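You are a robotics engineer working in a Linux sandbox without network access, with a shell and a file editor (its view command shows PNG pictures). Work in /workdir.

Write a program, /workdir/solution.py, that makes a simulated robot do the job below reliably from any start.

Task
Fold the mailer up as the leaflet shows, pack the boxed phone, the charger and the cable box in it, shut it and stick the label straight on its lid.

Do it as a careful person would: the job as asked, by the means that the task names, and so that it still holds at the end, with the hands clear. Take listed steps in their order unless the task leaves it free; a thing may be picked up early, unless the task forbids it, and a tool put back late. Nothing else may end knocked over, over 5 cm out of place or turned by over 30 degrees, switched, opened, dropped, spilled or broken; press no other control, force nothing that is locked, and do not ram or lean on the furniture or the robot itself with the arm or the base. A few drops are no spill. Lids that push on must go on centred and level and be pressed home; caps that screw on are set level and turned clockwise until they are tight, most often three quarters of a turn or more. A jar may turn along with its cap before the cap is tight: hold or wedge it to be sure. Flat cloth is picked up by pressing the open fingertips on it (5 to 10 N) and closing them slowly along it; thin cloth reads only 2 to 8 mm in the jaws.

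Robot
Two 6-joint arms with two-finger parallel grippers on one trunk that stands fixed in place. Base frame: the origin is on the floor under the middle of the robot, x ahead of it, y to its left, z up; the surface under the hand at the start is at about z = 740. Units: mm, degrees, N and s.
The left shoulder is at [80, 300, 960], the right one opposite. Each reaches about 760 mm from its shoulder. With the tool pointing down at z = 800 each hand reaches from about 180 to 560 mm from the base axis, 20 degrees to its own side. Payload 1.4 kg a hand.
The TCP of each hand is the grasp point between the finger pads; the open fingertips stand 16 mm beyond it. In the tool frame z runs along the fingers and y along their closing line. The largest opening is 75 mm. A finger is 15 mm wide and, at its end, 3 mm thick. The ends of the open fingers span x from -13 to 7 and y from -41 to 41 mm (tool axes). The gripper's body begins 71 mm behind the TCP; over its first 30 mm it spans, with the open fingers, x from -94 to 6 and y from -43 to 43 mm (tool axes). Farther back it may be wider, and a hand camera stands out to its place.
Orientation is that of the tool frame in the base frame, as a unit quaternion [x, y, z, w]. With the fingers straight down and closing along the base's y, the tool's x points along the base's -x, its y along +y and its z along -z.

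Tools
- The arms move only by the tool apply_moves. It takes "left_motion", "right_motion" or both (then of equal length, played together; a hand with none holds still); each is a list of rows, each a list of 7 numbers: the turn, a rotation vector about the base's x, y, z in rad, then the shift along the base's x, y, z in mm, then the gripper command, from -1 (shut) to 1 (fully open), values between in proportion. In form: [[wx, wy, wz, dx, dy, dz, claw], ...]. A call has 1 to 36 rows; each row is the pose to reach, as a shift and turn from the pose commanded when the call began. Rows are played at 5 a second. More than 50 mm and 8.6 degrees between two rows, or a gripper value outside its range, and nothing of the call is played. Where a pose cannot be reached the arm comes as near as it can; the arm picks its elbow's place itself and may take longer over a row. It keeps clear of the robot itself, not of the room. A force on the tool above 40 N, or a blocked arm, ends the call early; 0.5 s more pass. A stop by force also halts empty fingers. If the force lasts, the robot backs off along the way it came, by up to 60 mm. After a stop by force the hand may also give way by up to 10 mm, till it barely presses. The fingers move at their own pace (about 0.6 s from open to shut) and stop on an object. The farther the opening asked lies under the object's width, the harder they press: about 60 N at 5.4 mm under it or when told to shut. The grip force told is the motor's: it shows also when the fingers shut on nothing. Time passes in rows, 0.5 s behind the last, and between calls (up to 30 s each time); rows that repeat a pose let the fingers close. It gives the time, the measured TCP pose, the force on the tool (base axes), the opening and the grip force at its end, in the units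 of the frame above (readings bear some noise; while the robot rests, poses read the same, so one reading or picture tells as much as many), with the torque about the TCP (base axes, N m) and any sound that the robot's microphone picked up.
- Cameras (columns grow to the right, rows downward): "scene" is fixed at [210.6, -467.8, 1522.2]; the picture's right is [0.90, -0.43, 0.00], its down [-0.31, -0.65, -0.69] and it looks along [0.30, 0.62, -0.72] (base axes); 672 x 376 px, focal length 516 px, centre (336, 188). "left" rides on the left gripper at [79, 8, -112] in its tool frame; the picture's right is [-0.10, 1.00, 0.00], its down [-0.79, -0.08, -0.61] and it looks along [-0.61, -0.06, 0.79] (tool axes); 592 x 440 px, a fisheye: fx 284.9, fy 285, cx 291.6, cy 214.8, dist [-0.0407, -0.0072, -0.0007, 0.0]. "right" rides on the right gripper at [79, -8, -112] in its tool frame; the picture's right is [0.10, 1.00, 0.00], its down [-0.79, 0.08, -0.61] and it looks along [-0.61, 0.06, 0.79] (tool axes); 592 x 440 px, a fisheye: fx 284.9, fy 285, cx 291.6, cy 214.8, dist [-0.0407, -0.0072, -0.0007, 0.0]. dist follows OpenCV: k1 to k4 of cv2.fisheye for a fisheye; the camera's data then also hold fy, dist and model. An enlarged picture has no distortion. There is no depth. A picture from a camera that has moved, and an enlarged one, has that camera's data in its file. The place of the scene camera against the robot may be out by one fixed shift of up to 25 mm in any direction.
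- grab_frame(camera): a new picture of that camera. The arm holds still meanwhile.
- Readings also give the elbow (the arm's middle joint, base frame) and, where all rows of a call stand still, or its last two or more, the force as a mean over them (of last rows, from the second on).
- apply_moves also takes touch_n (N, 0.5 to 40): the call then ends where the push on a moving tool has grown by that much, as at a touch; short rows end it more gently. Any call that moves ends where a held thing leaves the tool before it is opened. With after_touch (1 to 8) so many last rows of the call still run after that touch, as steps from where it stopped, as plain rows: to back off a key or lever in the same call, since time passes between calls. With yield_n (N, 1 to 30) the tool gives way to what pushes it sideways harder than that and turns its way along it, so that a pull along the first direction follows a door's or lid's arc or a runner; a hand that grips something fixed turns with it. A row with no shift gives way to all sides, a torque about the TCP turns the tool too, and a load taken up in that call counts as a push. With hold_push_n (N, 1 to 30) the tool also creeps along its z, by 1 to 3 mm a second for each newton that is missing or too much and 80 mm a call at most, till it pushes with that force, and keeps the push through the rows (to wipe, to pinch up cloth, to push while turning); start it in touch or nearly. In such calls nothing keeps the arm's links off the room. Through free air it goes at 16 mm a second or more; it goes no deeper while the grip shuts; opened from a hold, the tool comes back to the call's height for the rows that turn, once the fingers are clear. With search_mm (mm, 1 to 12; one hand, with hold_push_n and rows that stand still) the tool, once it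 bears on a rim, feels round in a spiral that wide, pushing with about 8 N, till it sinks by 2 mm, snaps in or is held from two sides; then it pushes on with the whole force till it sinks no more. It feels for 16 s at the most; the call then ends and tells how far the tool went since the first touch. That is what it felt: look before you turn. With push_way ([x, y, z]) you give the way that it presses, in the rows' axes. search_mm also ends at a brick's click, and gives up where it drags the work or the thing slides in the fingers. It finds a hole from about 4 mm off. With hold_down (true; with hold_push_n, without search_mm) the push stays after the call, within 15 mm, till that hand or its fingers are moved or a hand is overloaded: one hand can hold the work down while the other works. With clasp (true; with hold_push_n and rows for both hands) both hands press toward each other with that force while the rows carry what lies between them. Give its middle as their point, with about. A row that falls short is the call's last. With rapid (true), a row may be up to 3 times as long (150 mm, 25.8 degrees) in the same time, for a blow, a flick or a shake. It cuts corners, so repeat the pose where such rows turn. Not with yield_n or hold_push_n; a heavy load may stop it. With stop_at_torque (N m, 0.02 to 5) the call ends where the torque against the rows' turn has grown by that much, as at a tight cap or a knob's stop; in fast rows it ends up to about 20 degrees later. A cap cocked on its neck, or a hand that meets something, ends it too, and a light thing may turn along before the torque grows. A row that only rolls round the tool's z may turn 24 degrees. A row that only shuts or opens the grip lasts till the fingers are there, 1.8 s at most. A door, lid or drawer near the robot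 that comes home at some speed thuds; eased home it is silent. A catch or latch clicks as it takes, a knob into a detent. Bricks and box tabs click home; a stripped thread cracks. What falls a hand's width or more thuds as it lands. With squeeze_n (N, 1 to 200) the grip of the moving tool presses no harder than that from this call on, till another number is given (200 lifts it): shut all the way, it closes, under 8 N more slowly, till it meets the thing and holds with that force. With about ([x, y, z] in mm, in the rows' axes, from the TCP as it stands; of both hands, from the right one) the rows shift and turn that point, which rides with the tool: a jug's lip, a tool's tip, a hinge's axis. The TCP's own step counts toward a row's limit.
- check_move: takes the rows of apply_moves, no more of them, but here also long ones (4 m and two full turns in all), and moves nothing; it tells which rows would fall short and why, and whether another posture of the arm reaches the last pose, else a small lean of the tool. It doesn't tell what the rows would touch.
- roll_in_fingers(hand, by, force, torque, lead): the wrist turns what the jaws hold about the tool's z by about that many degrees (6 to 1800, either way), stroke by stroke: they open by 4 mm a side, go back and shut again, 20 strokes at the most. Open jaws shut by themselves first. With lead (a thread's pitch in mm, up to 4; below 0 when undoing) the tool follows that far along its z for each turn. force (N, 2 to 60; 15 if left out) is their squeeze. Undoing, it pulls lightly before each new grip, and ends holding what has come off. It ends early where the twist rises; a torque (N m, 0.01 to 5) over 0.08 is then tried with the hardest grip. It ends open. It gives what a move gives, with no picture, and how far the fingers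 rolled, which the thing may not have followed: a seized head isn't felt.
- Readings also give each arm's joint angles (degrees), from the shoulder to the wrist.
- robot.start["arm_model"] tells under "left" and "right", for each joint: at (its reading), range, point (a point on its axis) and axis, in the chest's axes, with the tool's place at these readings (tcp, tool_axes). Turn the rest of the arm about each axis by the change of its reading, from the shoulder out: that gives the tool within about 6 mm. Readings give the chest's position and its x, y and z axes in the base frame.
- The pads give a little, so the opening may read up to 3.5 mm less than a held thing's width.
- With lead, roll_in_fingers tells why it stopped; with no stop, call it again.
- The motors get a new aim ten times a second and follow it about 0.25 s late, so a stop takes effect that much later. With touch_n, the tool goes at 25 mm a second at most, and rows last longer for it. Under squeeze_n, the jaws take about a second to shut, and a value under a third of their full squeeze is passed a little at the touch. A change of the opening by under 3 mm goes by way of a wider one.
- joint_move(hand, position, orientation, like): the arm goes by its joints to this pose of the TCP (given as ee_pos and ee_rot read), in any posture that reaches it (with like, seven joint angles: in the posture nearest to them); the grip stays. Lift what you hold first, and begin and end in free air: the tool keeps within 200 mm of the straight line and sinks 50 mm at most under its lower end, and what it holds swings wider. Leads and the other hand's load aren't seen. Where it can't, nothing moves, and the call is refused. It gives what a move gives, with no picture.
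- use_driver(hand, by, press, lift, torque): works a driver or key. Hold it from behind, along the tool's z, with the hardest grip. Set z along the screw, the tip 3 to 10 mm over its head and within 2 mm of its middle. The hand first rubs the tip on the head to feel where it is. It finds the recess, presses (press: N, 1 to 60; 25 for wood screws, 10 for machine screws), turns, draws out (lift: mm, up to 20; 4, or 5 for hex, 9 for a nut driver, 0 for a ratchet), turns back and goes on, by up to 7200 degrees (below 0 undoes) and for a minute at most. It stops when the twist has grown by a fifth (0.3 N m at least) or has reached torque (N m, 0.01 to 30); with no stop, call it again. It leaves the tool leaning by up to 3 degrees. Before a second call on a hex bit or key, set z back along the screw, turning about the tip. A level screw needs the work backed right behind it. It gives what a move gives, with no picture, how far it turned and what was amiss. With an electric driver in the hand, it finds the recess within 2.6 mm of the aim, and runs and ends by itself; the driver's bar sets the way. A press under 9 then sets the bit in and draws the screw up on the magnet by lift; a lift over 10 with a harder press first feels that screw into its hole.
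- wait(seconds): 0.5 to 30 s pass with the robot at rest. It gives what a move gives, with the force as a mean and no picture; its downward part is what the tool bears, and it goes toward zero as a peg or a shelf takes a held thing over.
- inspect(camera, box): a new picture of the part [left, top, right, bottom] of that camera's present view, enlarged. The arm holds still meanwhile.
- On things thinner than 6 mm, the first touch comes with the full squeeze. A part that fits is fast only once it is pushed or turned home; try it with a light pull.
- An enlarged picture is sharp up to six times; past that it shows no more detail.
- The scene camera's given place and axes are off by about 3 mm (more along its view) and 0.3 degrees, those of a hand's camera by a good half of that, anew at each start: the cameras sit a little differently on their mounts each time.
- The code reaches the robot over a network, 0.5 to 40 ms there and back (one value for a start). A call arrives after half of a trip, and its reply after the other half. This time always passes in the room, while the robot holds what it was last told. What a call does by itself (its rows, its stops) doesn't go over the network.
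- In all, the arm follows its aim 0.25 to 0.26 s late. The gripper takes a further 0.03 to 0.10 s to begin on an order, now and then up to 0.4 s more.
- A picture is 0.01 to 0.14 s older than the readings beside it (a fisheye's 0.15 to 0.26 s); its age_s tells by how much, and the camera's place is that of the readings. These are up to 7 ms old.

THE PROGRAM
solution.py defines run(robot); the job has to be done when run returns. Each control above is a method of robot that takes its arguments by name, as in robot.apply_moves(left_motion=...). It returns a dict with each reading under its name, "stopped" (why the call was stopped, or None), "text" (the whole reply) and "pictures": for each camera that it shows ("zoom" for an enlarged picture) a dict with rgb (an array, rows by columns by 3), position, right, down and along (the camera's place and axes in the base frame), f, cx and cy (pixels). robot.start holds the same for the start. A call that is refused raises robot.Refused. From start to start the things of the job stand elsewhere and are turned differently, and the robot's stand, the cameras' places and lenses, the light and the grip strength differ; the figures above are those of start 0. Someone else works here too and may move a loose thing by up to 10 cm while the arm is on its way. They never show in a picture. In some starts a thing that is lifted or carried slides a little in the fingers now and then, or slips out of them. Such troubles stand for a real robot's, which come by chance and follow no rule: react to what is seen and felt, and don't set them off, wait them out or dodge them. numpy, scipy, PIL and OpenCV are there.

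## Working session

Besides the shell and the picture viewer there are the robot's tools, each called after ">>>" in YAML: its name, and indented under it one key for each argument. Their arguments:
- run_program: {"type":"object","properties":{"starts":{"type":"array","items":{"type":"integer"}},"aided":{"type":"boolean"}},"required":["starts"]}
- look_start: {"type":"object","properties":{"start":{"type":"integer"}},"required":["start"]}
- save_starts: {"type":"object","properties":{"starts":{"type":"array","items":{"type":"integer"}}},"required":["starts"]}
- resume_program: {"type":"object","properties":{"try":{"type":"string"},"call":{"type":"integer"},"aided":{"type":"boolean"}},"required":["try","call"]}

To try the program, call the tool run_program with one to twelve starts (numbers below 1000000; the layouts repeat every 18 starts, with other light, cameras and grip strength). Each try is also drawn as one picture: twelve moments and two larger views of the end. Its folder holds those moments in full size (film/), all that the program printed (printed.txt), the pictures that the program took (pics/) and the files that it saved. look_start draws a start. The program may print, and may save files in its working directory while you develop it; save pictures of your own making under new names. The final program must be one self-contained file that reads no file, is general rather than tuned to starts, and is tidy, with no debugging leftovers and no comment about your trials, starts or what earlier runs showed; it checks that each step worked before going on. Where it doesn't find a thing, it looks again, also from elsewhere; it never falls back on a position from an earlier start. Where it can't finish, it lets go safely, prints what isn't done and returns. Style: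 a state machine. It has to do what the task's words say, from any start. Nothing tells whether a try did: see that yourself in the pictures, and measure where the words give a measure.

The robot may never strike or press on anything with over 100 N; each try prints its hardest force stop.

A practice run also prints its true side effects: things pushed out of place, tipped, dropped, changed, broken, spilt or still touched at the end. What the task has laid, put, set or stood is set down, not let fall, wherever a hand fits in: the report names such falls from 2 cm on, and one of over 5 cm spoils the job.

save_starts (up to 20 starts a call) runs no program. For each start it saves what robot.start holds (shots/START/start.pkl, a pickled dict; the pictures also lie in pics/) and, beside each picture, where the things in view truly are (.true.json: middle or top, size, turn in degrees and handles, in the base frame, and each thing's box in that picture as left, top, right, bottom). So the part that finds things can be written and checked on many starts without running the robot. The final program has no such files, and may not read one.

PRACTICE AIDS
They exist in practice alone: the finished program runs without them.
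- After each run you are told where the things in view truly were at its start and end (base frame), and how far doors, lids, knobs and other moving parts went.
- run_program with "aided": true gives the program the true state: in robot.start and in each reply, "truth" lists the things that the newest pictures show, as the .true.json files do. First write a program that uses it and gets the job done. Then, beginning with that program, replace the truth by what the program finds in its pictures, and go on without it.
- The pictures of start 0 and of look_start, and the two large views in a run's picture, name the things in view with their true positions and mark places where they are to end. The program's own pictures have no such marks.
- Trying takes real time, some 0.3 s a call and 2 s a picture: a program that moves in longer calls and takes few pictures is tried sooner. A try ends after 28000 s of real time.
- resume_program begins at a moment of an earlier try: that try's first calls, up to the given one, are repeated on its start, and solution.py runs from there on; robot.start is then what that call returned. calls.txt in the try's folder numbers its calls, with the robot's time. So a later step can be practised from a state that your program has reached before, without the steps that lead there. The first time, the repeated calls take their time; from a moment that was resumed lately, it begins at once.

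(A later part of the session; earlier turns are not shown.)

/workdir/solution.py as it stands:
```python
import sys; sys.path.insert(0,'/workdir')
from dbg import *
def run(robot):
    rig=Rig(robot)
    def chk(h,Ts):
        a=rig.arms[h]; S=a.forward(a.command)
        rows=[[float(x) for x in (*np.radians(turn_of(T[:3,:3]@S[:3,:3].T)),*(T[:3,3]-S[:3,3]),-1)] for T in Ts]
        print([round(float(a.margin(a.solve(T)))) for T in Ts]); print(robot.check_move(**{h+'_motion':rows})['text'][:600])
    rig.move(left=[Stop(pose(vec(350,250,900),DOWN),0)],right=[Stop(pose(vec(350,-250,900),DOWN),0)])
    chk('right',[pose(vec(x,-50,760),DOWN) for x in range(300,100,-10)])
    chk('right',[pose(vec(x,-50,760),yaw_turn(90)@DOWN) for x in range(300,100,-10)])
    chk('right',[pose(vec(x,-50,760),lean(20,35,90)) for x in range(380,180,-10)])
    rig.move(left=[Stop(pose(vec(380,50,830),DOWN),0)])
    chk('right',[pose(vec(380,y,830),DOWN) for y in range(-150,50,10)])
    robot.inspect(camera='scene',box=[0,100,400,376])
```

```bash
cd /workdir && wc -l src/*.py dbg.py solution.py && cat build.sh
```

```text
  287 src/a_geom.py
   94 src/b_arm.py
  161 src/c_room.py
  237 src/d_world.py
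  215 src/e_rig.py
  132 src/g_fold.py
   49 dbg.py
   15 solution.py
 1190 total
#!/bin/bash
cd /workdir; cat src/[a-z]_*.py > core.py
```

```bash
cd /workdir && cat src/a_geom.py src/b_arm.py
```

```text
import itertools

import cv2
import numpy as np
from scipy.optimize import nnls
from scipy.spatial.transform import Rotation

HANDS = ("left", "right")
OTHER = {"left": "right", "right": "left"}
SIDE = {"left": 1, "right": -1}
UP = np.array([0.0, 0.0, 1.0])
DOWN = np.diag([-1.0, 1.0, -1.0])


# ---------------------------------------------------------------- geometry

def vec(*values):
    return np.array(values, float)


def unit(v):
    v = np.asarray(v, float)
    return v / (np.linalg.norm(v) + 1e-12)


def cross(a, b):
    return np.stack([a[..., 1] * b[..., 2] - a[..., 2] * b[..., 1],
                     a[..., 2] * b[..., 0] - a[..., 0] * b[..., 2],
                     a[..., 0] * b[..., 1] - a[..., 1] * b[..., 0]], -1)


def turn(v):
    """Rotation matrix of a rotation vector in degrees."""
    return cv2.Rodrigues(np.radians(np.asarray(v, float)))[0]


def turn_of(R):
    """Rotation vector, in degrees, of a rotation matrix."""
    return np.degrees(Rotation.from_matrix(R).as_rotvec())


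def yaw_turn(angle):
    return turn([0, 0, angle])


def wrap(angle, period=360.0):
    return (angle + period / 2) % period - period / 2


def polar(angle):
    return vec(np.cos(np.radians(angle)), np.sin(np.radians(angle)), 0)


def heading(v):
    return np.degrees(np.arctan2(v[1], v[0]))


def pose(p, R=None):
    T = np.eye(4)
    T[:3, 3] = p
    if R is not None:
        T[:3, :3] = R
    return T


def inverse(T):
    return pose(-T[:3, :3].T @ T[:3, 3], T[:3, :3].T)


def apply(T, P):
    return np.asarray(P, float) @ T[:3, :3].T + T[:3, 3]


def twist(x, centre):
    """Turn x[:3] (degrees) about centre, then shift x[3:]."""
    R = turn(x[:3])
    return pose(centre - R @ centre + x[3:6], R)


def blend(A, B, f):
    return pose(A[:3, 3] + (B[:3, 3] - A[:3, 3]) * f, turn(turn_of(B[:3, :3] @ A[:3, :3].T) * f) @ A[:3, :3])


def gap(A, B):
    """Distance and angle between two poses."""
    cosine = (np.sum(A[:3, :3] * B[:3, :3]) - 1) / 2
    return np.linalg.norm(A[:3, 3] - B[:3, 3]), np.degrees(np.arccos(np.clip(cosine, -1, 1)))


def axes(z, y):
    """Tool orientation with the fingers along z, closing as nearly along y as can be."""
    z = unit(z)
    y = unit(np.asarray(y, float) - z * (z @ y))
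    return np.column_stack([cross(y, z), y, z])


def inside(poly, Q):
    a, b = poly[None], np.roll(poly, -1, 0)[None]
    x, y = Q[:, None, 0], Q[:, None, 1]
    straddles = (a[..., 1] > y) != (b[..., 1] > y)
    left_of = x < (b[..., 0] - a[..., 0]) * (y - a[..., 1]) / (b[..., 1] - a[..., 1] + 1e-12) + a[..., 0]
    return (straddles & left_of).sum(1) % 2 == 1


def project(P, pic):
    d = np.atleast_2d(P) - pic["position"]
    x, y, z = d @ pic["right"], d @ pic["down"], d @ pic["along"]
    if "dist" in pic:
        r = np.hypot(x, y) + 1e-9
        t = np.minimum(np.arctan2(r, z), 1.7)
        scale = t * np.polyval([*pic["dist"][::-1], 1], t * t) / r
    else:
        scale = 1 / np.maximum(z, 1.0)
    return np.column_stack([pic["f"] * scale * x + pic["cx"], pic.get("fy", pic["f"]) * scale * y + pic["cy"]])


def rays(px, pic):
    px = np.atleast_2d(px).astype(float)
    x, y = (px[:, 0] - pic["cx"]) / pic["f"], (px[:, 1] - pic["cy"]) / pic.get("fy", pic["f"])
    z = np.ones_like(x)
    if "dist" in pic:
        r = t = np.hypot(x, y) + 1e-9
        for _ in range(8):
            t = np.minimum(r / np.polyval([*pic["dist"][::-1], 1], t * t), 1.7)
        x, y, z = x / r * np.sin(t), y / r * np.sin(t), np.cos(t)
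    d = np.outer(x, pic["right"]) + np.outer(y, pic["down"]) + np.outer(z, pic["along"])
    return d / np.linalg.norm(d, axis=1)[:, None]


def on_plane(px, pic, z):
    d = rays(px, pic)
    return pic["position"] + d * ((z - pic["position"][2]) / np.minimum(d[:, 2], -1e-3))[:, None]


def moved(pic, D):
    out = dict(pic, position=apply(D, pic["position"]))
    for key in ("right", "down", "along"):
        out[key] = D[:3, :3] @ pic[key]
    return out


# ---------------------------------------------------------------- the mailer's panels
# Mailer frame: u along the long side, v from the front wall toward the lid, w up; the origin is in the
# middle of the card's thickness. Hinge angles are 0 when flat and grow as a panel folds inward.

HALF_CARD = 1.5


def make_panels():
    def mirrored(half):
        return half + [(-u, v) for u, v in half[::-1]]

    def arc(centre, radius, first, last, count):
        return [tuple(centre + radius * polar(a)[:2]) for a in np.linspace(first, last, count)]

    table = {
        "base": (None, None, None, mirrored([(96.2, -57.5), (96.2, 57.5)])),
        "front": ("base", (0, -57.5), (0, -1), mirrored(arc((0, -116.3), 10.7, 90, 0, 4) + [(93, -116.3), (93, -57.5)])),
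        "back": ("base", (0, 57.5), (0, 1), mirrored([(93, 57.5), (93, 116.6)])),
        "lid": ("back", (0, 116.6), (0, 1), mirrored([(85.2, 116.6), (85.2, 228.3)])),
        "flap": ("lid", (0, 228.3), (0, 1), mirrored([(80.4, 228.3)] + arc((58.4, 258.2), 22, 0, 90, 5)))}
    ear = vec((93, 60.4), (142, 60.4), (146.3, 64.5), (146.3, 98.4), (121, 112), (93, 114))
    wing = vec((85.2, 119), (95.3, 120.6), (107.2, 127.8), (117.8, 138.4), (134.8, 165.2), (134.8, 203.7), (85.2, 220.8))
    inner = vec((162.1, 54.7), (218.8, 52), (218.8, 41), (220.9, 38.5), (220.9, 21.5), (218.8, 19))
    for end, s in (("R", 1), ("L", -1)):
        def strip(u0, v0, u1, v1):
            return [(s * u0, -v0), (s * u1, -v1), (s * u1, v1), (s * u0, v0)]
        table["front ear" + end] = ("front", (93 * s, 0), (s, 0), ear * (s, -1))
        table["back ear" + end] = ("back", (93 * s, 0), (s, 0), ear * (s, 1))
        table["wing" + end] = ("lid", (84.9 * s, 0), (s, 0), wing * (s, 1))
        table["outer" + end] = ("base", (96.2 * s, 0), (s, 0), strip(96.2, 58.5, 155.4, 58.5))
        table["top" + end] = ("outer" + end, (155.4 * s, 0), (s, 0), strip(155.4, 54.7, 162.1, 54.7))
        table["inner" + end] = ("top" + end, (162.1 * s, 0), (s, 0), np.concatenate([inner * (s, -1), inner[::-1] * (s, 1)]))
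    panels = {}
    for name, (parent, hinge, out, poly) in table.items():
        poly = np.array(poly, float)
        u, v = poly.T
        anticlockwise = (u * np.roll(v, -1) - v * np.roll(u, -1)).sum() > 0
        panels[name] = {"parent": parent, "poly": poly if anticlockwise else poly[::-1], "carries": []}
        if parent:
            panels[name].update(hinge=vec(*hinge, 0), out=vec(*out, 0), axis=cross(vec(*out, 0), UP))
    for k, name in enumerate(panels):
        while name:
            panels[name]["carries"].append(k)
            name = panels[name]["parent"]
    return panels


PANELS = make_panels()
NAMES = list(PANELS)
HINGES = NAMES[1:]
CUT, SLOT = -1, -2


def edge_samples(step=5.0):
    """Points along all cuts and creases: their panel, what lies across (a panel, CUT or SLOT), place, way out."""
    rows = []
    for k, name in enumerate(NAMES):
        poly = PANELS[name]["poly"]
        for a, b in zip(poly, np.roll(poly, -1, 0)):
            length = np.linalg.norm(b - a)
            out = vec(b[1] - a[1], a[0] - b[0]) / max(length, 1e-9)
            count = int(length / step + 0.25)
            for f in (np.arange(count) + 0.5) / max(count, 1):
                p = a + (b - a) * f
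                across = [j for j, n in enumerate(NAMES) if j != k and inside(PANELS[n]["poly"], p[None] + 0.7 * out)[0]]
                if not across or NAMES[across[0]] == PANELS[name]["parent"]:
                    rows.append((k, across[0] if across else CUT, *p, 0, *out, 0))
    for s in (1, -1):
        for v in (-39, -33, -27, -21, 21, 27, 33, 39):
            rows += [(0, SLOT, 87.3 * s, v, 0, s, 0, 0), (0, SLOT, 92 * s, v, 0, -s, 0, 0)]
    rows = np.array(rows)
    return rows[:, 0].astype(int), rows[:, 1].astype(int), rows[:, 2:5], rows[:, 5:8]


EDGE_PANEL, EDGE_ACROSS, EDGE_AT, EDGE_OUT = edge_samples()
AGAINST_ROOM, AGAINST_CARD, CREASE = 0, 1, 2


def panel_frames(T, angles):
    frames = {"base": T}
    for name in HINGES:
        panel = PANELS[name]
        R = turn(panel["axis"] * angles.get(name, 0.0))
        frames[name] = frames[panel["parent"]] @ pose(panel["hinge"] - R @ panel["hinge"], R)
    return frames


def cast(frames, eye, P):
    """For each panel, the fraction of the way from eye to P at which the ray meets it (inf: it misses)."""
    out = np.full((len(NAMES), len(P)), np.inf)
    for k, name in enumerate(NAMES):
        R, poly = frames[name][:3, :3], PANELS[name]["poly"]
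        e, d = (eye - frames[name][:3, 3]) @ R, (P - eye) @ R
        s = -e[2] / np.where(np.abs(d[:, 2]) < 1e-9, 1e-9, d[:, 2])
        Q = e[:2] + s[:, None] * d[:, :2]
        hit = (s > 0) & (Q >= poly.min(0)).all(1) & (Q <= poly.max(0)).all(1)
        if hit.any():
            hit[hit] = inside(poly, Q[hit])
        out[k, hit] = s[hit]
    return out


def visible_edges(frames, eye, panels=None):
    """Edge points seen from eye: their panel, place, way out across the line of sight, and kind."""
    pick = np.ones(len(EDGE_AT), bool) if panels is None else np.isin(EDGE_PANEL, panels)
    panel, across = EDGE_PANEL[pick], EDGE_ACROSS[pick]
    M = np.array([frames[name] for name in NAMES])
    R = M[panel, :3, :3]
    P = np.einsum("nij,nj->ni", R, EDGE_AT[pick]) + M[panel, :3, 3]
    out, normal = np.einsum("nij,nj->ni", R, EDGE_OUT[pick]), R[:, :, 2]
    distance = np.linalg.norm(eye - P, axis=1)
    sight = (eye - P) / distance[:, None]
    X = cross(cross(normal, out), sight)
    X *= (np.sign((X * out).sum(1)) / (np.linalg.norm(X, axis=1) + 1e-9))[:, None]
    normal2 = M[np.maximum(across, 0), :3, 2]
    facing, facing2, bend = (normal * sight).sum(1), (normal2 * sight).sum(1), (normal * normal2).sum(1)
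    rim = (across >= 0) & (facing * facing2 < 0)
    fold = (across >= 0) & ~rim
    mitre = np.where(facing > 0, np.maximum(1 + bend, 0.5), np.sqrt(2 + 2 * bend + 1e-6))
    lift = np.where(fold[:, None], (normal + normal2) / mitre[:, None], normal) * np.sign(facing)[:, None]
    Q = P + HALF_CARD * np.where(rim[:, None], X, lift)
    Q += X * (0.23 * (across < 0) * np.maximum((out * sight).sum(1), 0))[:, None]
    both = np.abs([facing, facing2])
    keep = (np.where(rim, both.max(0), np.where(fold, both.min(0), both[0])) > 0.12) & ~(fold & (bend > 0.8))
    panel, across, Q, X, fold, distance = (a[keep] for a in (panel, across, Q, X, fold, distance))
    count = len(Q)
    meets = cast(frames, eye, np.concatenate([Q + 2 * X, Q - X])).reshape(len(NAMES), 2, count)
    meets[panel, :, np.arange(count)] = np.inf
    meets[np.where(across >= 0, across, panel), :, np.arange(count)] = np.inf
    seen = ~((meets - 1) * distance < -4).any((0, 1))
    kind = np.where(fold, CREASE, np.where(np.isfinite(meets[:, 0]).any(0) & (across != SLOT), AGAINST_CARD, AGAINST_ROOM))
    return panel[seen], Q[seen], X[seen], kind[seen]


def gripper_hulls(opening):
    """Convex pieces of a gripper, in its tool frame."""
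    hulls = []
    for s in (1, -1):
        def section(z, x0, thick):
            return [(x, s * (opening / 2 + y), z) for x in (x0, 7) for y in (0, thick)]
        hulls += [section(16, -5, 2) + section(-9, -28, 5.5), section(-9, -28, 5.5) + section(-40, -57, 18),
                  section(-40, -57, 18) + section(-57, -94, 26) + section(-71, -94, 26)]
    hulls.append([(x, y, z) for x in (-94, 7) for y in (-46, 46) for z in (-66, -101)])
    hulls.append([(x, y, z) for x in (-75, -13) for y in (-31, 31) for z in (-101, -200)])
    return [np.array(h, float) for h in hulls]


# ---------------------------------------------------------------- the arms

JOINTS = [0, 1, 3, 4, 5, 6]
FRICTION = vec(0.38, 1.1, 0.97, 0.86, 0.72, 0.72)   # degrees by which a joint trails its command
SAG = vec(0, -0.11, -0.12, -0.07, 0, 0)             # degrees of command that the arm's weight takes
LASH = vec(0.15, 0.07, 0.06, 0.27, 0.25, 0.33)      # degrees by which a link trails its motor
STIFFNESS = vec(80, 80, 80, 10, 10, 10)             # N m per radian
TIP = vec(1, 0, 16)                                 # middle of the shut fingers' end, tool frame


def about(axis, degrees):
    """Rotation matrices about one of the three axes."""
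    angle = np.radians(degrees)
    i, j = (axis + 1) % 3, (axis + 2) % 3
    R = np.zeros(np.shape(angle) + (3, 3))
    R[..., axis, axis] = 1
    R[..., i, i] = R[..., j, j] = np.cos(angle)
    R[..., j, i] = np.sin(angle)
    R[..., i, j] = -R[..., j, i]
    return R


class Arm:
    """Kinematics of one arm, for one pose or arrays of them, with its readings and its commanded joint angles."""

    def __init__(self, start, hand):
        model = start["arm_model"][hand]
        self.hand = hand
        self.low, self.high = np.array(model["range"], float)[JOINTS].T
        D, points, directions = pose(start["chest position"]), [], []
        for j in JOINTS:
            points.append(apply(D, model["point"][j]))
            directions.append(D[:3, :3] @ unit(model["axis"][j]))
            D = twist(np.concatenate([-directions[-1] * model["at"][j], np.zeros(3)]), points[-1]) @ D
        tool = D @ pose(model["tcp"], Rotation.from_matrix(np.array(model["tool_axes"]).T).as_matrix())
        wrist = vec(points[5][0], points[0][1], points[5][2])
        self.foot, self.signs, self.upright = points[0], (np.sign(directions[0][2]), np.sign(directions[4][0])), tool[:3, :3].round()
        self.links = np.diff(points[:4] + [wrist], axis=0) * (1, 0, 1)
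        self.wrist = (wrist - tool[:3, 3]) @ self.upright
        self.read(start)
        self.command = self.q.copy()
        self.way = np.zeros(6)
        self.grip = self.opening

    def read(self, reply):
        self.reading = pose(reply[self.hand + "_ee_pos"], Rotation.from_quat(reply[self.hand + "_ee_rot"]).as_matrix())
        self.q = np.array(reply[self.hand + "_joint angles"], float)[JOINTS]
        self.opening = reply[self.hand + "_opening"]
        self.force = vec(*reply.get(self.hand + "_mean force", reply[self.hand + "_ft_force"]))

    def chain(self, q):
        """The tool's pose, a point on each joint's axis, and the turn of the link behind each joint."""
        turns = [about(2, self.signs[0] * q[..., 0])]
        for j, (axis, sign) in enumerate(((1, 1), (1, 1), (1, 1), (0, self.signs[1]), (1, 1))):
            turns.append(turns[-1] @ about(axis, sign * q[..., j + 1]))
        points = [np.broadcast_to(self.foot, q.shape[:-1] + (3,))]
        for R, link in zip(turns, self.links):
            points.append(points[-1] + R @ link)
        T = np.zeros(q.shape[:-1] + (4, 4))
        T[..., :3, :3] = turns[-1] @ self.upright
        T[..., :3, 3] = points[-1] - T[..., :3, :3] @ self.wrist
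        T[..., 3, 3] = 1
        return T, np.stack(points + points[-1:], -2), np.stack(turns, -3)

    def forward(self, q):
        return self.chain(q)[0]

    def jacobian(self, q, at):
        """Turn (degrees) and shift of the point at (mm) for a degree of each joint."""
        _, points, turns = self.chain(q)
        directions = turns[np.arange(6), :, [2, 1, 1, 1, 0, 1]] * vec(self.signs[0], 1, 1, 1, self.signs[1], 1)[:, None]
        return np.vstack([directions.T, np.radians(cross(directions, at - points)).T])

    def solve(self, T):
        """Joint angles, elbow up, for the poses T. Beyond its reach the arm is stretched."""
        w = T[..., :3, 3] + T[..., :3, :3] @ self.wrist - self.foot
        swing = np.degrees(np.arctan2(w[..., 1], w[..., 0]))
        N = about(2, -swing) @ T[..., :3, :3] @ self.upright.T
        s = self.signs[1]
        pitch = np.arctan2(s * N[..., 0, 1], s * N[..., 2, 1])
        roll = np.degrees(np.arctan2(s * N[..., 1, 0], -s * N[..., 1, 2]))
        bend = np.degrees(np.arccos(np.clip(N[..., 1, 1], -1, 1)))
        (ahead, _, above), upper, fore, hand = self.links[0], *np.linalg.norm(self.links[1:], axis=1)
        r, h = np.hypot(w[..., 0], w[..., 1]) - ahead - hand * np.sin(pitch), w[..., 2] - above - hand * np.cos(pitch)
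        elbow = np.arccos(np.clip((r * r + h * h - upper ** 2 - fore ** 2) / (2 * upper * fore), -1, 1))
        shoulder = np.degrees(np.arctan2(r, h) - np.arctan2(fore * np.sin(elbow), upper + fore * np.cos(elbow)))
        elbow = np.degrees(elbow - np.arctan2(self.links[2, 0], self.links[2, 2]))
        return np.stack([self.signs[0] * swing, shoulder, elbow, wrap(np.degrees(pitch) - shoulder - elbow), bend, roll], -1)

    def margin(self, q):
        """Degrees left to the nearest joint limit; a stretched elbow and a locked wrist count as limits."""
        low, high = np.maximum(self.low, (-180, -180, 24, -180, 15, -180)), np.minimum(self.high, (180, 180, 180, 180, 165, 180))
        return np.minimum(q - low, high - q).min(-1)
```

```bash
cd /workdir && cat src/c_room.py src/e_rig.py
```

```text
# ---------------------------------------------------------------- keeping clear

DEPTHS = vec(0, 25, 56, 73, 87)                     # along a finger, from its end
HEELS = vec(-5, -28, -57, -94, -94)                 # tool x of its sloping edge there
THICKNESS = vec(1.8, 5.5, 18, 26, 26)
CROSSBAR = pose((0, 0, 861)), vec(156, 460, 35)


def box_distance(P, centre, half):
    d = np.abs(P - centre) - half
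    return np.sqrt((np.maximum(d, 0) ** 2).sum(-1)) + np.minimum(d.max(-1), 0)


def gripper_distance(P, opening):
    """Distance of points, given in the tool frame, from the gripper; below 0 within it."""
    x, y, z = P[..., 0], np.abs(P[..., 1]), P[..., 2]
    depth, across = 16 - z, y - opening / 2
    sideways = np.maximum(x - 7, 0.72 * (np.interp(depth, DEPTHS, HEELS) - x))
    outward = np.maximum(-across, 0.95 * (across - np.interp(depth, DEPTHS, THICKNESS)))
    lengthwise = np.maximum(-depth, depth - 87)
    parts = [(sideways, outward, lengthwise), (np.abs(x + 43.5) - 50.5, y - 46, np.abs(z + 84) - 18),
             (np.hypot(x + 44, y) - 31, np.abs(z + 150) - 50, -99), (np.abs(x - 45) - 50, y - 20, np.abs(z + 112) - 16)]
    best = np.inf
    for a, b, c in parts:
        outside = np.sqrt(np.maximum(a, 0) ** 2 + np.maximum(b, 0) ** 2 + np.maximum(c, 0) ** 2)
        best = np.minimum(best, outside + np.minimum(np.maximum(np.maximum(a, b), c), 0))
    return best


def gripper_points():
    """Points on the gripper, fingertips first, and how far each moves along y for a millimetre of opening."""
    rows = []
    for depth in (0, 20, 38, 56, 73, 87):
        heel, thick = np.interp(depth, DEPTHS, HEELS), np.interp(depth, DEPTHS, THICKNESS)
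        rows += [(x, s * thick, 16 - depth, s / 2) for s in (1, -1) for x in np.linspace(heel, 7, 2 + depth // 30)]
    rows += [(x, y, z, 0) for x in (-94, -44, 7) for y in (-46, 0, 46) for z in (-66, -101)]
    rows += [(x, y, z, 0) for x in (35, 65, 95) for y in (-20, 20) for z in (-96, -128)]
    rows = np.array(rows, float)
    return rows[:, :3], np.outer(rows[:, 3], (0, 1, 0))


GRIPPER_AT, GRIPPER_OPENS = gripper_points()
TIPS = 4
# Balls round the arm: the joint that each rides behind, its place from that joint with the arm upright, its radius.
BALLS = [(1, 0, 0, 90, 45), (1, 0, 0, 180, 42), (2, 0, 0, 0, 52), (2, -60, 0, 55, 44), (2, -60, 0, 120, 36),
         (2, -60, 0, 180, 36), (3, 0, 0, 0, 44), (3, -35, 0, 35, 38), (3, 0, 0, 74, 42), (3, -45, 0, 74, 36),
         (3, -75, 0, 74, 36)]
BALL_JOINT, BALL_AT, BALL_SIZE = np.array(BALLS)[:, 0], np.array(BALLS, float)[:, 1:4], vec(*np.array(BALLS)[:, 4], 36)


def card_points(step=8.0):
    """Points all over each panel, in the middle of the card."""
    points = {}
    for name, panel in PANELS.items():
        poly = panel["poly"]
        grid = np.mgrid[poly[:, 0].min():poly[:, 0].max():step, poly[:, 1].min():poly[:, 1].max():step].reshape(2, -1).T
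        rim = [np.linspace(a, b, int(np.linalg.norm(b - a) / 6) + 1, endpoint=False) for a, b in zip(poly, np.roll(poly, -1, 0))]
        P = np.concatenate([grid[inside(poly, grid)], *rim])
        points[name] = np.column_stack([P, np.zeros(len(P))])
    return points


CARD_POINTS = card_points()


def card_cloud(frames, skip=()):
    return np.concatenate([apply(frames[name], CARD_POINTS[name]) for name in NAMES if name not in skip] or [np.zeros((1, 3))])


class Posture:
    """An arm and its gripper at a series of true joint angles."""

    def __init__(self, arm, q, opening):
        self.q = np.atleast_2d(q)
        self.opening = np.broadcast_to(np.asarray(opening, float), len(self.q))[:, None]
        self.T, joints, turns = arm.chain(self.q)
        self.points = self.outward(GRIPPER_AT + GRIPPER_OPENS * self.opening[..., None])
        balls = joints[:, BALL_JOINT] + np.einsum("nkij,kj->nki", turns[:, BALL_JOINT], BALL_AT)
        self.balls = np.concatenate([balls, self.outward(vec(-44, 0, -130)[None, None])], 1)

    def outward(self, P):
        return P @ self.T[:, :3, :3].transpose(0, 2, 1) + self.T[:, None, :3, 3]

    def distance(self, P, pick=slice(None)):
        """From the gripper, at each pose, to each of the points."""
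        return gripper_distance((P - self.T[pick, None, :3, 3]) @ self.T[pick, :3, :3], self.opening[pick])

    def from_box(self, T, half):
        def distance(P):
            return box_distance((P - T[:3, 3]) @ T[:3, :3], 0, half)
        return np.minimum(distance(self.points).min(1), (distance(self.balls) - BALL_SIZE).min(1))

    def from_table(self, z, tips=False):
        return np.minimum(self.points[:, 0 if tips else TIPS:, 2].min(1), (self.balls[..., 2] - BALL_SIZE).min(1)) - z

    def from_cloud(self, P, pick=slice(None)):
        balls = np.linalg.norm(self.balls[pick, 6:, None] - P[::7], axis=-1).min(2) - BALL_SIZE[6:]
        return np.minimum(self.distance(P, pick).min(1), balls.min(1)) - HALF_CARD

    def from_arm(self, other):
        gaps = (np.linalg.norm(self.balls[:, :, None] - other.balls[:, None], axis=-1) - BALL_SIZE - BALL_SIZE[:, None]).min((1, 2))
        for a, b in ((self, other), (other, self)):
            gaps = np.minimum(gaps, np.minimum(a.distance(b.points).min(1), (a.distance(b.balls) - BALL_SIZE).min(1)))
        return gaps


def shortfall(value, least, good):
    """Cost of a margin: nothing from good on, growing below that, prohibitive under least."""
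    value = np.min(value)
    return 4 * (max(good - value, 0) / (good - least)) ** 2 + (PROHIBITIVE + least - value if value < least else 0)


PROHIBITIVE = 100.0


def search(cost, bounds, rng, count=200, keep=10):
    """Random search within bounds, narrowed twice round the best finds. Returns the best (cost, result) pairs."""
    low, high = np.array(bounds, float).T
    found = []
    for spread in (None, 0.15, 0.06):
        if spread is None:
            tried = rng.uniform(low, high, (count, len(low)))
        else:
            seeds = np.array([x for _, _, x in found[:keep]])
            tried = seeds[rng.integers(len(seeds), size=count // 2)] + rng.normal(size=(count // 2, len(low))) * spread * (high - low)
        found += [(*cost(x), x) for x in np.clip(tried, low, high)]
        found.sort(key=lambda item: item[0])
    return [item[:2] for item in found[:keep]]


def find_path(start, goal, free, low, high, rng):
    """Joint angles to pass through from start to goal, by two growing trees. free(a, b) tests a straight piece."""
    if free(start, goal):
        return [goal]
    trees = [[(start, None)], [(goal, None)]]
    for attempt in range(600):
        grown, other = trees[attempt % 2], trees[1 - attempt % 2]
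        aim = np.clip(start + (goal - start) * rng.uniform() + rng.normal(size=6) * vec(20, 20, 20, 25, 25, 35), low, high)
        near = min(grown, key=lambda node: np.linalg.norm(node[0] - aim))
        aim = near[0] + (aim - near[0]) * min(1, rng.uniform(10, 40) / np.linalg.norm(aim - near[0]))
        if not free(near[0], aim):
            continue
        grown.append((aim, near))
        link = min(other, key=lambda node: np.linalg.norm(node[0] - aim))
        if free(aim, link[0]):
            halves = []
            for node in (grown[-1], link):
                halves.append([])
                while node:
                    halves[-1].append(node[0])
                    node = node[1]
            first, second = halves[::-1] if attempt % 2 else halves
            path, k = first[::-1] + second, 0
            while k < len(path) - 2:
                if free(path[k], path[k + 2]):
                    del path[k + 1]
                else:
                    k += 1
            return path[1:]
    return None

# ---------------------------------------------------------------- moving and looking

class Trouble(Exception):
    """A step did not go as planned."""


class Stop:
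    """A pose on a hand's way, with the opening of its fingers and the force that it is to press with.
    shape gives the hinge angles that will have changed by then, touch the panels and things that it may touch."""

    def __init__(self, T, grip=0.0, press=(0, 0, 0), shape=None, touch=()):
        self.T, self.grip, self.press, self.shape, self.touch = T, grip, vec(*press), shape or {}, touch


def tip_at(p, R, tip=TIP):
    """Tool pose with orientation R that puts the tool point tip at p."""
    return pose(p - R @ tip, R)


class Rig:
    """Moves the hands to true poses, making up for the joints' offsets and friction, and takes the pictures."""

    def __init__(self, robot):
        self.robot = robot
        self.arms = {hand: Arm(robot.start, hand) for hand in HANDS}
        self.world = World(self.arms)
        self.goal = {hand: None for hand in HANDS}
        self.heard = ""
        self.boxes = {"crossbar": CROSSBAR}                 # what stands about: its pose and half size
        self.rng = np.random.default_rng(0)

    def here(self, hand):
        return self.goal[hand] or Stop(self.world.tool(hand), self.arms[hand].grip)

    def posture(self, hand, stops=None):
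        stops = stops or [Stop(self.world.tool(hand), self.arms[hand].opening)]
        return Posture(self.arms[hand], self.arms[hand].solve(np.array([s.T for s in stops])), [s.grip for s in stops])

    def rate(self, hand, stops, clouds):
        """Cost of a way for a hand, by its margins to the joints' limits and to all but the other arm; its posture.
        clouds keeps the mailer's shapes from one call to the next."""
        posture = self.posture(hand, stops)
        cost = shortfall(self.arms[hand].margin(posture.q - self.world.x[World.OFFSET[hand]]), 3, 15)
        cost += PROHIBITIVE * (np.abs(np.diff(posture.q, axis=0)) > 100).any()
        if cost >= PROHIBITIVE:
            return cost + 3 * PROHIBITIVE, posture
        cost += shortfall(posture.from_table(self.world.table), 4, 10)
        for name, box in self.boxes.items():
            clear = [name not in stop.touch for stop in stops]
            if any(clear):
                cost += shortfall(posture.from_box(*box)[clear], 6, 25)
        if cost >= PROHIBITIVE:
            return cost + PROHIBITIVE, posture
        gaps = []
        for k, stop in enumerate(stops):
            key = tuple(sorted(stop.shape.items())), tuple(stop.touch)
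            if key not in clouds:
                clouds[key] = card_cloud(self.world.frames(**stop.shape), stop.touch)
            gaps.append(posture.from_cloud(clouds[key], slice(k, k + 1)))
        return cost + shortfall(gaps, -3, 10), posture

    def travel(self, hand, stop, speed=260.0):
        """Take a hand through free air to a stop, round whatever is in the way."""
        arm, other = self.arms[hand], self.posture(OTHER[hand])
        cloud, offset = card_cloud(self.world.frames()), self.world.x[World.OFFSET[hand]]
        start, goal, opening = arm.solve(self.here(hand).T), arm.solve(stop.T), max(stop.grip, arm.grip)
        if np.abs(goal - start).max() < 0.2 and stop.grip == arm.grip:
            return

        def room(q):
            posture = Posture(arm, q, opening)
            gaps = [posture.from_box(*box) for box in self.boxes.values()]
            return np.array([*gaps, posture.from_table(self.world.table, True), posture.from_arm(other), posture.from_cloud(cloud)]), posture
        at_ends, ends = room(np.array([start, goal]))

        def between(a, b, step):
            P = Posture(arm, np.array([a, (a + b) / 2, b]), opening).points
            length = np.linalg.norm(np.diff(P, axis=0), axis=-1).sum(0).max()
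            return np.linspace(a, b, int(max(length / step, np.abs(b - a).max() / 7)) + 2)[1:]

        def free(a, b):
            q = between(a, b, 14)
            for part in (q[1::4], np.delete(q, np.s_[1::4], 0)):
                if len(part):
                    gaps, posture = room(part)
                    away = np.linalg.norm(posture.T[:, None, :3, 3] - ends.T[:, :3, 3], axis=-1)
                    if (gaps < np.minimum((at_ends[:, None] - 2 + 0.15 * away).min(-1), 22)).any():
                        return False
            return True
        low, high = np.maximum(arm.low, (-90, -60, 30, -90, 20, -120)) + offset + 4, np.minimum(arm.high, 160) + offset - 4
        path = find_path(start, goal, free, low, high, self.rng)
        if path is None:
            raise Trouble(f"there is no free way for the {hand} hand")
        q = np.concatenate([between(a, b, speed / 5) for a, b in zip([start] + path, path)])
        self.follow({hand: [Stop(T, stop.grip) for T in arm.forward(q)]})

    def densify(self, hand, stops, speed):
        """The stops joined by straight lines of the fingertip, in steps of one row."""
        rows, last = [], self.here(hand)
        for stop in stops:
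            A, B = last.T @ pose(TIP), stop.T @ pose(TIP)
            distance, angle = gap(A, B)
            count = max(1, int(np.ceil(max(distance / (speed / 5), angle / 7.0, abs(stop.grip - last.grip) / 20) - 0.05)))
            for f in np.arange(1, count + 1) / count:
                rows.append(Stop(blend(A, B, f) @ pose(-TIP), last.grip + (stop.grip - last.grip) * f,
                                 last.press + (stop.press - last.press) * f))
            last = stop
        return rows

    def commands(self, hand, rows):
        """Joint commands for the rows: ahead of the wanted angles by the friction, and by what the press takes."""
        arm, offset = self.arms[hand], self.world.x[World.OFFSET[hand]]
        way, q, out = arm.way.copy(), self.world.true_joints(hand, arm.q, arm.way), []
        if self.goal[hand] is not None and self.goal[hand].press.any():
            q = arm.solve(self.goal[hand].T)
        turned_at = q.copy()
        for row in rows:
            q = arm.solve(row.T)
            if arm.margin(q - offset) < -2:
                raise Trouble(f"the {hand} arm cannot reach {row.T[:3, 3].round()}")
            moving = np.abs(q - turned_at) > 0.12
            way = np.where(moving, np.sign(q - turned_at), way)
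            turned_at = np.where(moving, q, turned_at)
            torque = np.degrees(arm.jacobian(q, apply(row.T, TIP))[3:].T @ row.press) / 1000
            command = q - offset + SAG + (FRICTION + LASH) * way + np.degrees(torque / STIFFNESS)
            out.append((np.clip(command, arm.low + 0.3, arm.high - 0.3), row.grip, way))
        return out

    def move(self, speed=150.0, hold=1, **stops):
        """Take each hand named through its stops, at speed mm a second."""
        self.follow({hand: self.densify(hand, way, speed) for hand, way in stops.items()}, hold)

    def go(self, hand, stops, speed=100.0):
        self.move(speed, **{hand: stops})

    def follow(self, rows, hold=1):
        plans = {hand: self.commands(hand, rows[hand]) for hand in rows}
        for hand in rows:
            self.goal[hand] = rows[hand][-1]
        self.play(plans, hold)

    def settle(self, hand, tolerance=1.2, tries=4):
        """Creep, joint by joint, until the fingertip is where the last move aimed it. Returns how far off it stays."""
        arm, goal = self.arms[hand], self.goal[hand].T
        for attempt in range(tries + 1):
            now = self.world.tool(hand)
            error = np.concatenate([turn_of(goal[:3, :3] @ now[:3, :3].T), apply(goal, TIP) - apply(now, TIP)])
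            if np.linalg.norm(error[3:]) < tolerance or attempt == tries:
                return np.linalg.norm(error[3:])
            weights = vec(0.5, 0.5, 0.5, 1, 1, 1)
            J = arm.jacobian(arm.q, apply(now, TIP)) * weights[:, None]
            best = None
            for flips in itertools.product((1, -1), repeat=6):
                way = np.where(arm.way == 0, 1, arm.way) * flips
                step, miss = nnls(np.vstack([J * way, 0.3 * np.eye(6)]), np.concatenate([error * weights, np.zeros(6)]))
                cost = miss + 0.5 * FRICTION @ (np.array(flips) < 0)
                if best is None or cost < best[0]:
                    best = cost, step * way
            step = np.where(np.abs(best[1]) > 0.02, best[1], 0)
            way = np.where(step == 0, arm.way, np.sign(step))
            command = np.where(way == arm.way, arm.command, arm.q + SAG + FRICTION * way) + step
            self.play({hand: [(command, arm.grip, way)]}, 1)

    def play(self, plans, hold=1, **options):
        """Send joint commands (angles, opening, way of each joint) as rows of poses, split where a row is too long."""
        length = max(map(len, plans.values())) + hold
        plans = {hand: plan + plan[-1:] * (length - len(plan)) for hand, plan in plans.items()}
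        last = {hand: self.arms[hand].command for hand in plans}
        rows = []
        for k in range(length):
            count = 1
            for hand, plan in plans.items():
                distance, angle = gap(self.arms[hand].forward(last[hand]), self.arms[hand].forward(plan[k][0]))
                count = max(count, int(max(distance / 47, angle / 8.1)) + 1)
            for f in np.arange(1, count + 1) / count:
                rows.append({hand: (last[hand] + (plan[k][0] - last[hand]) * f, *plan[k][1:]) for hand, plan in plans.items()})
            last = {hand: plan[k][0] for hand, plan in plans.items()}
        for first in range(0, len(rows), 36):
            self.send(rows[first:first + 36], options)

    def send(self, rows, options):
        motions = {}
        for hand in rows[0]:
            arm = self.arms[hand]
            start = arm.forward(arm.command)
            motions[hand + "_motion"] = []
            for row in rows:
                T = arm.forward(row[hand][0])
                step = [*np.radians(turn_of(T[:3, :3] @ start[:3, :3].T)), *(T[:3, 3] - start[:3, 3])]
                motions[hand + "_motion"].append([float(x) for x in (*step, np.clip(row[hand][1] / 37.5 - 1, -1, 1))])
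        reply = self.robot.apply_moves(**motions, **options)
        self.take(reply)
        for hand, (command, grip, way) in rows[-1].items():
            arm = self.arms[hand]
            arm.command, arm.grip, arm.way = command, grip, way
            if reply["stopped"]:
                arm.command, self.goal[hand] = arm.q.copy(), None
        if reply["stopped"]:
            raise Trouble(f"the move was stopped: {reply['stopped']}")

    def take(self, reply):
        for arm in self.arms.values():
            arm.read(reply)
        self.heard += " ".join(line for line in reply["text"].splitlines() if "sound" in line or "heard" in line)

    def view(self, camera, pic=None):
        pic = pic or self.robot.grab_frame(camera=camera)["pictures"][camera]
        if camera == "scene":
            return View(camera, pic, [(self.world.tool(hand), self.arms[hand].opening) for hand in HANDS])
        arm, other = self.arms[camera], OTHER[camera]
        hands = [(arm.reading, arm.opening),
                 (arm.reading @ inverse(self.world.tool(camera)) @ self.world.tool(other), self.arms[other].opening)]
        return View(camera, pic, hands, arm.q.copy(), arm.way.copy())
```

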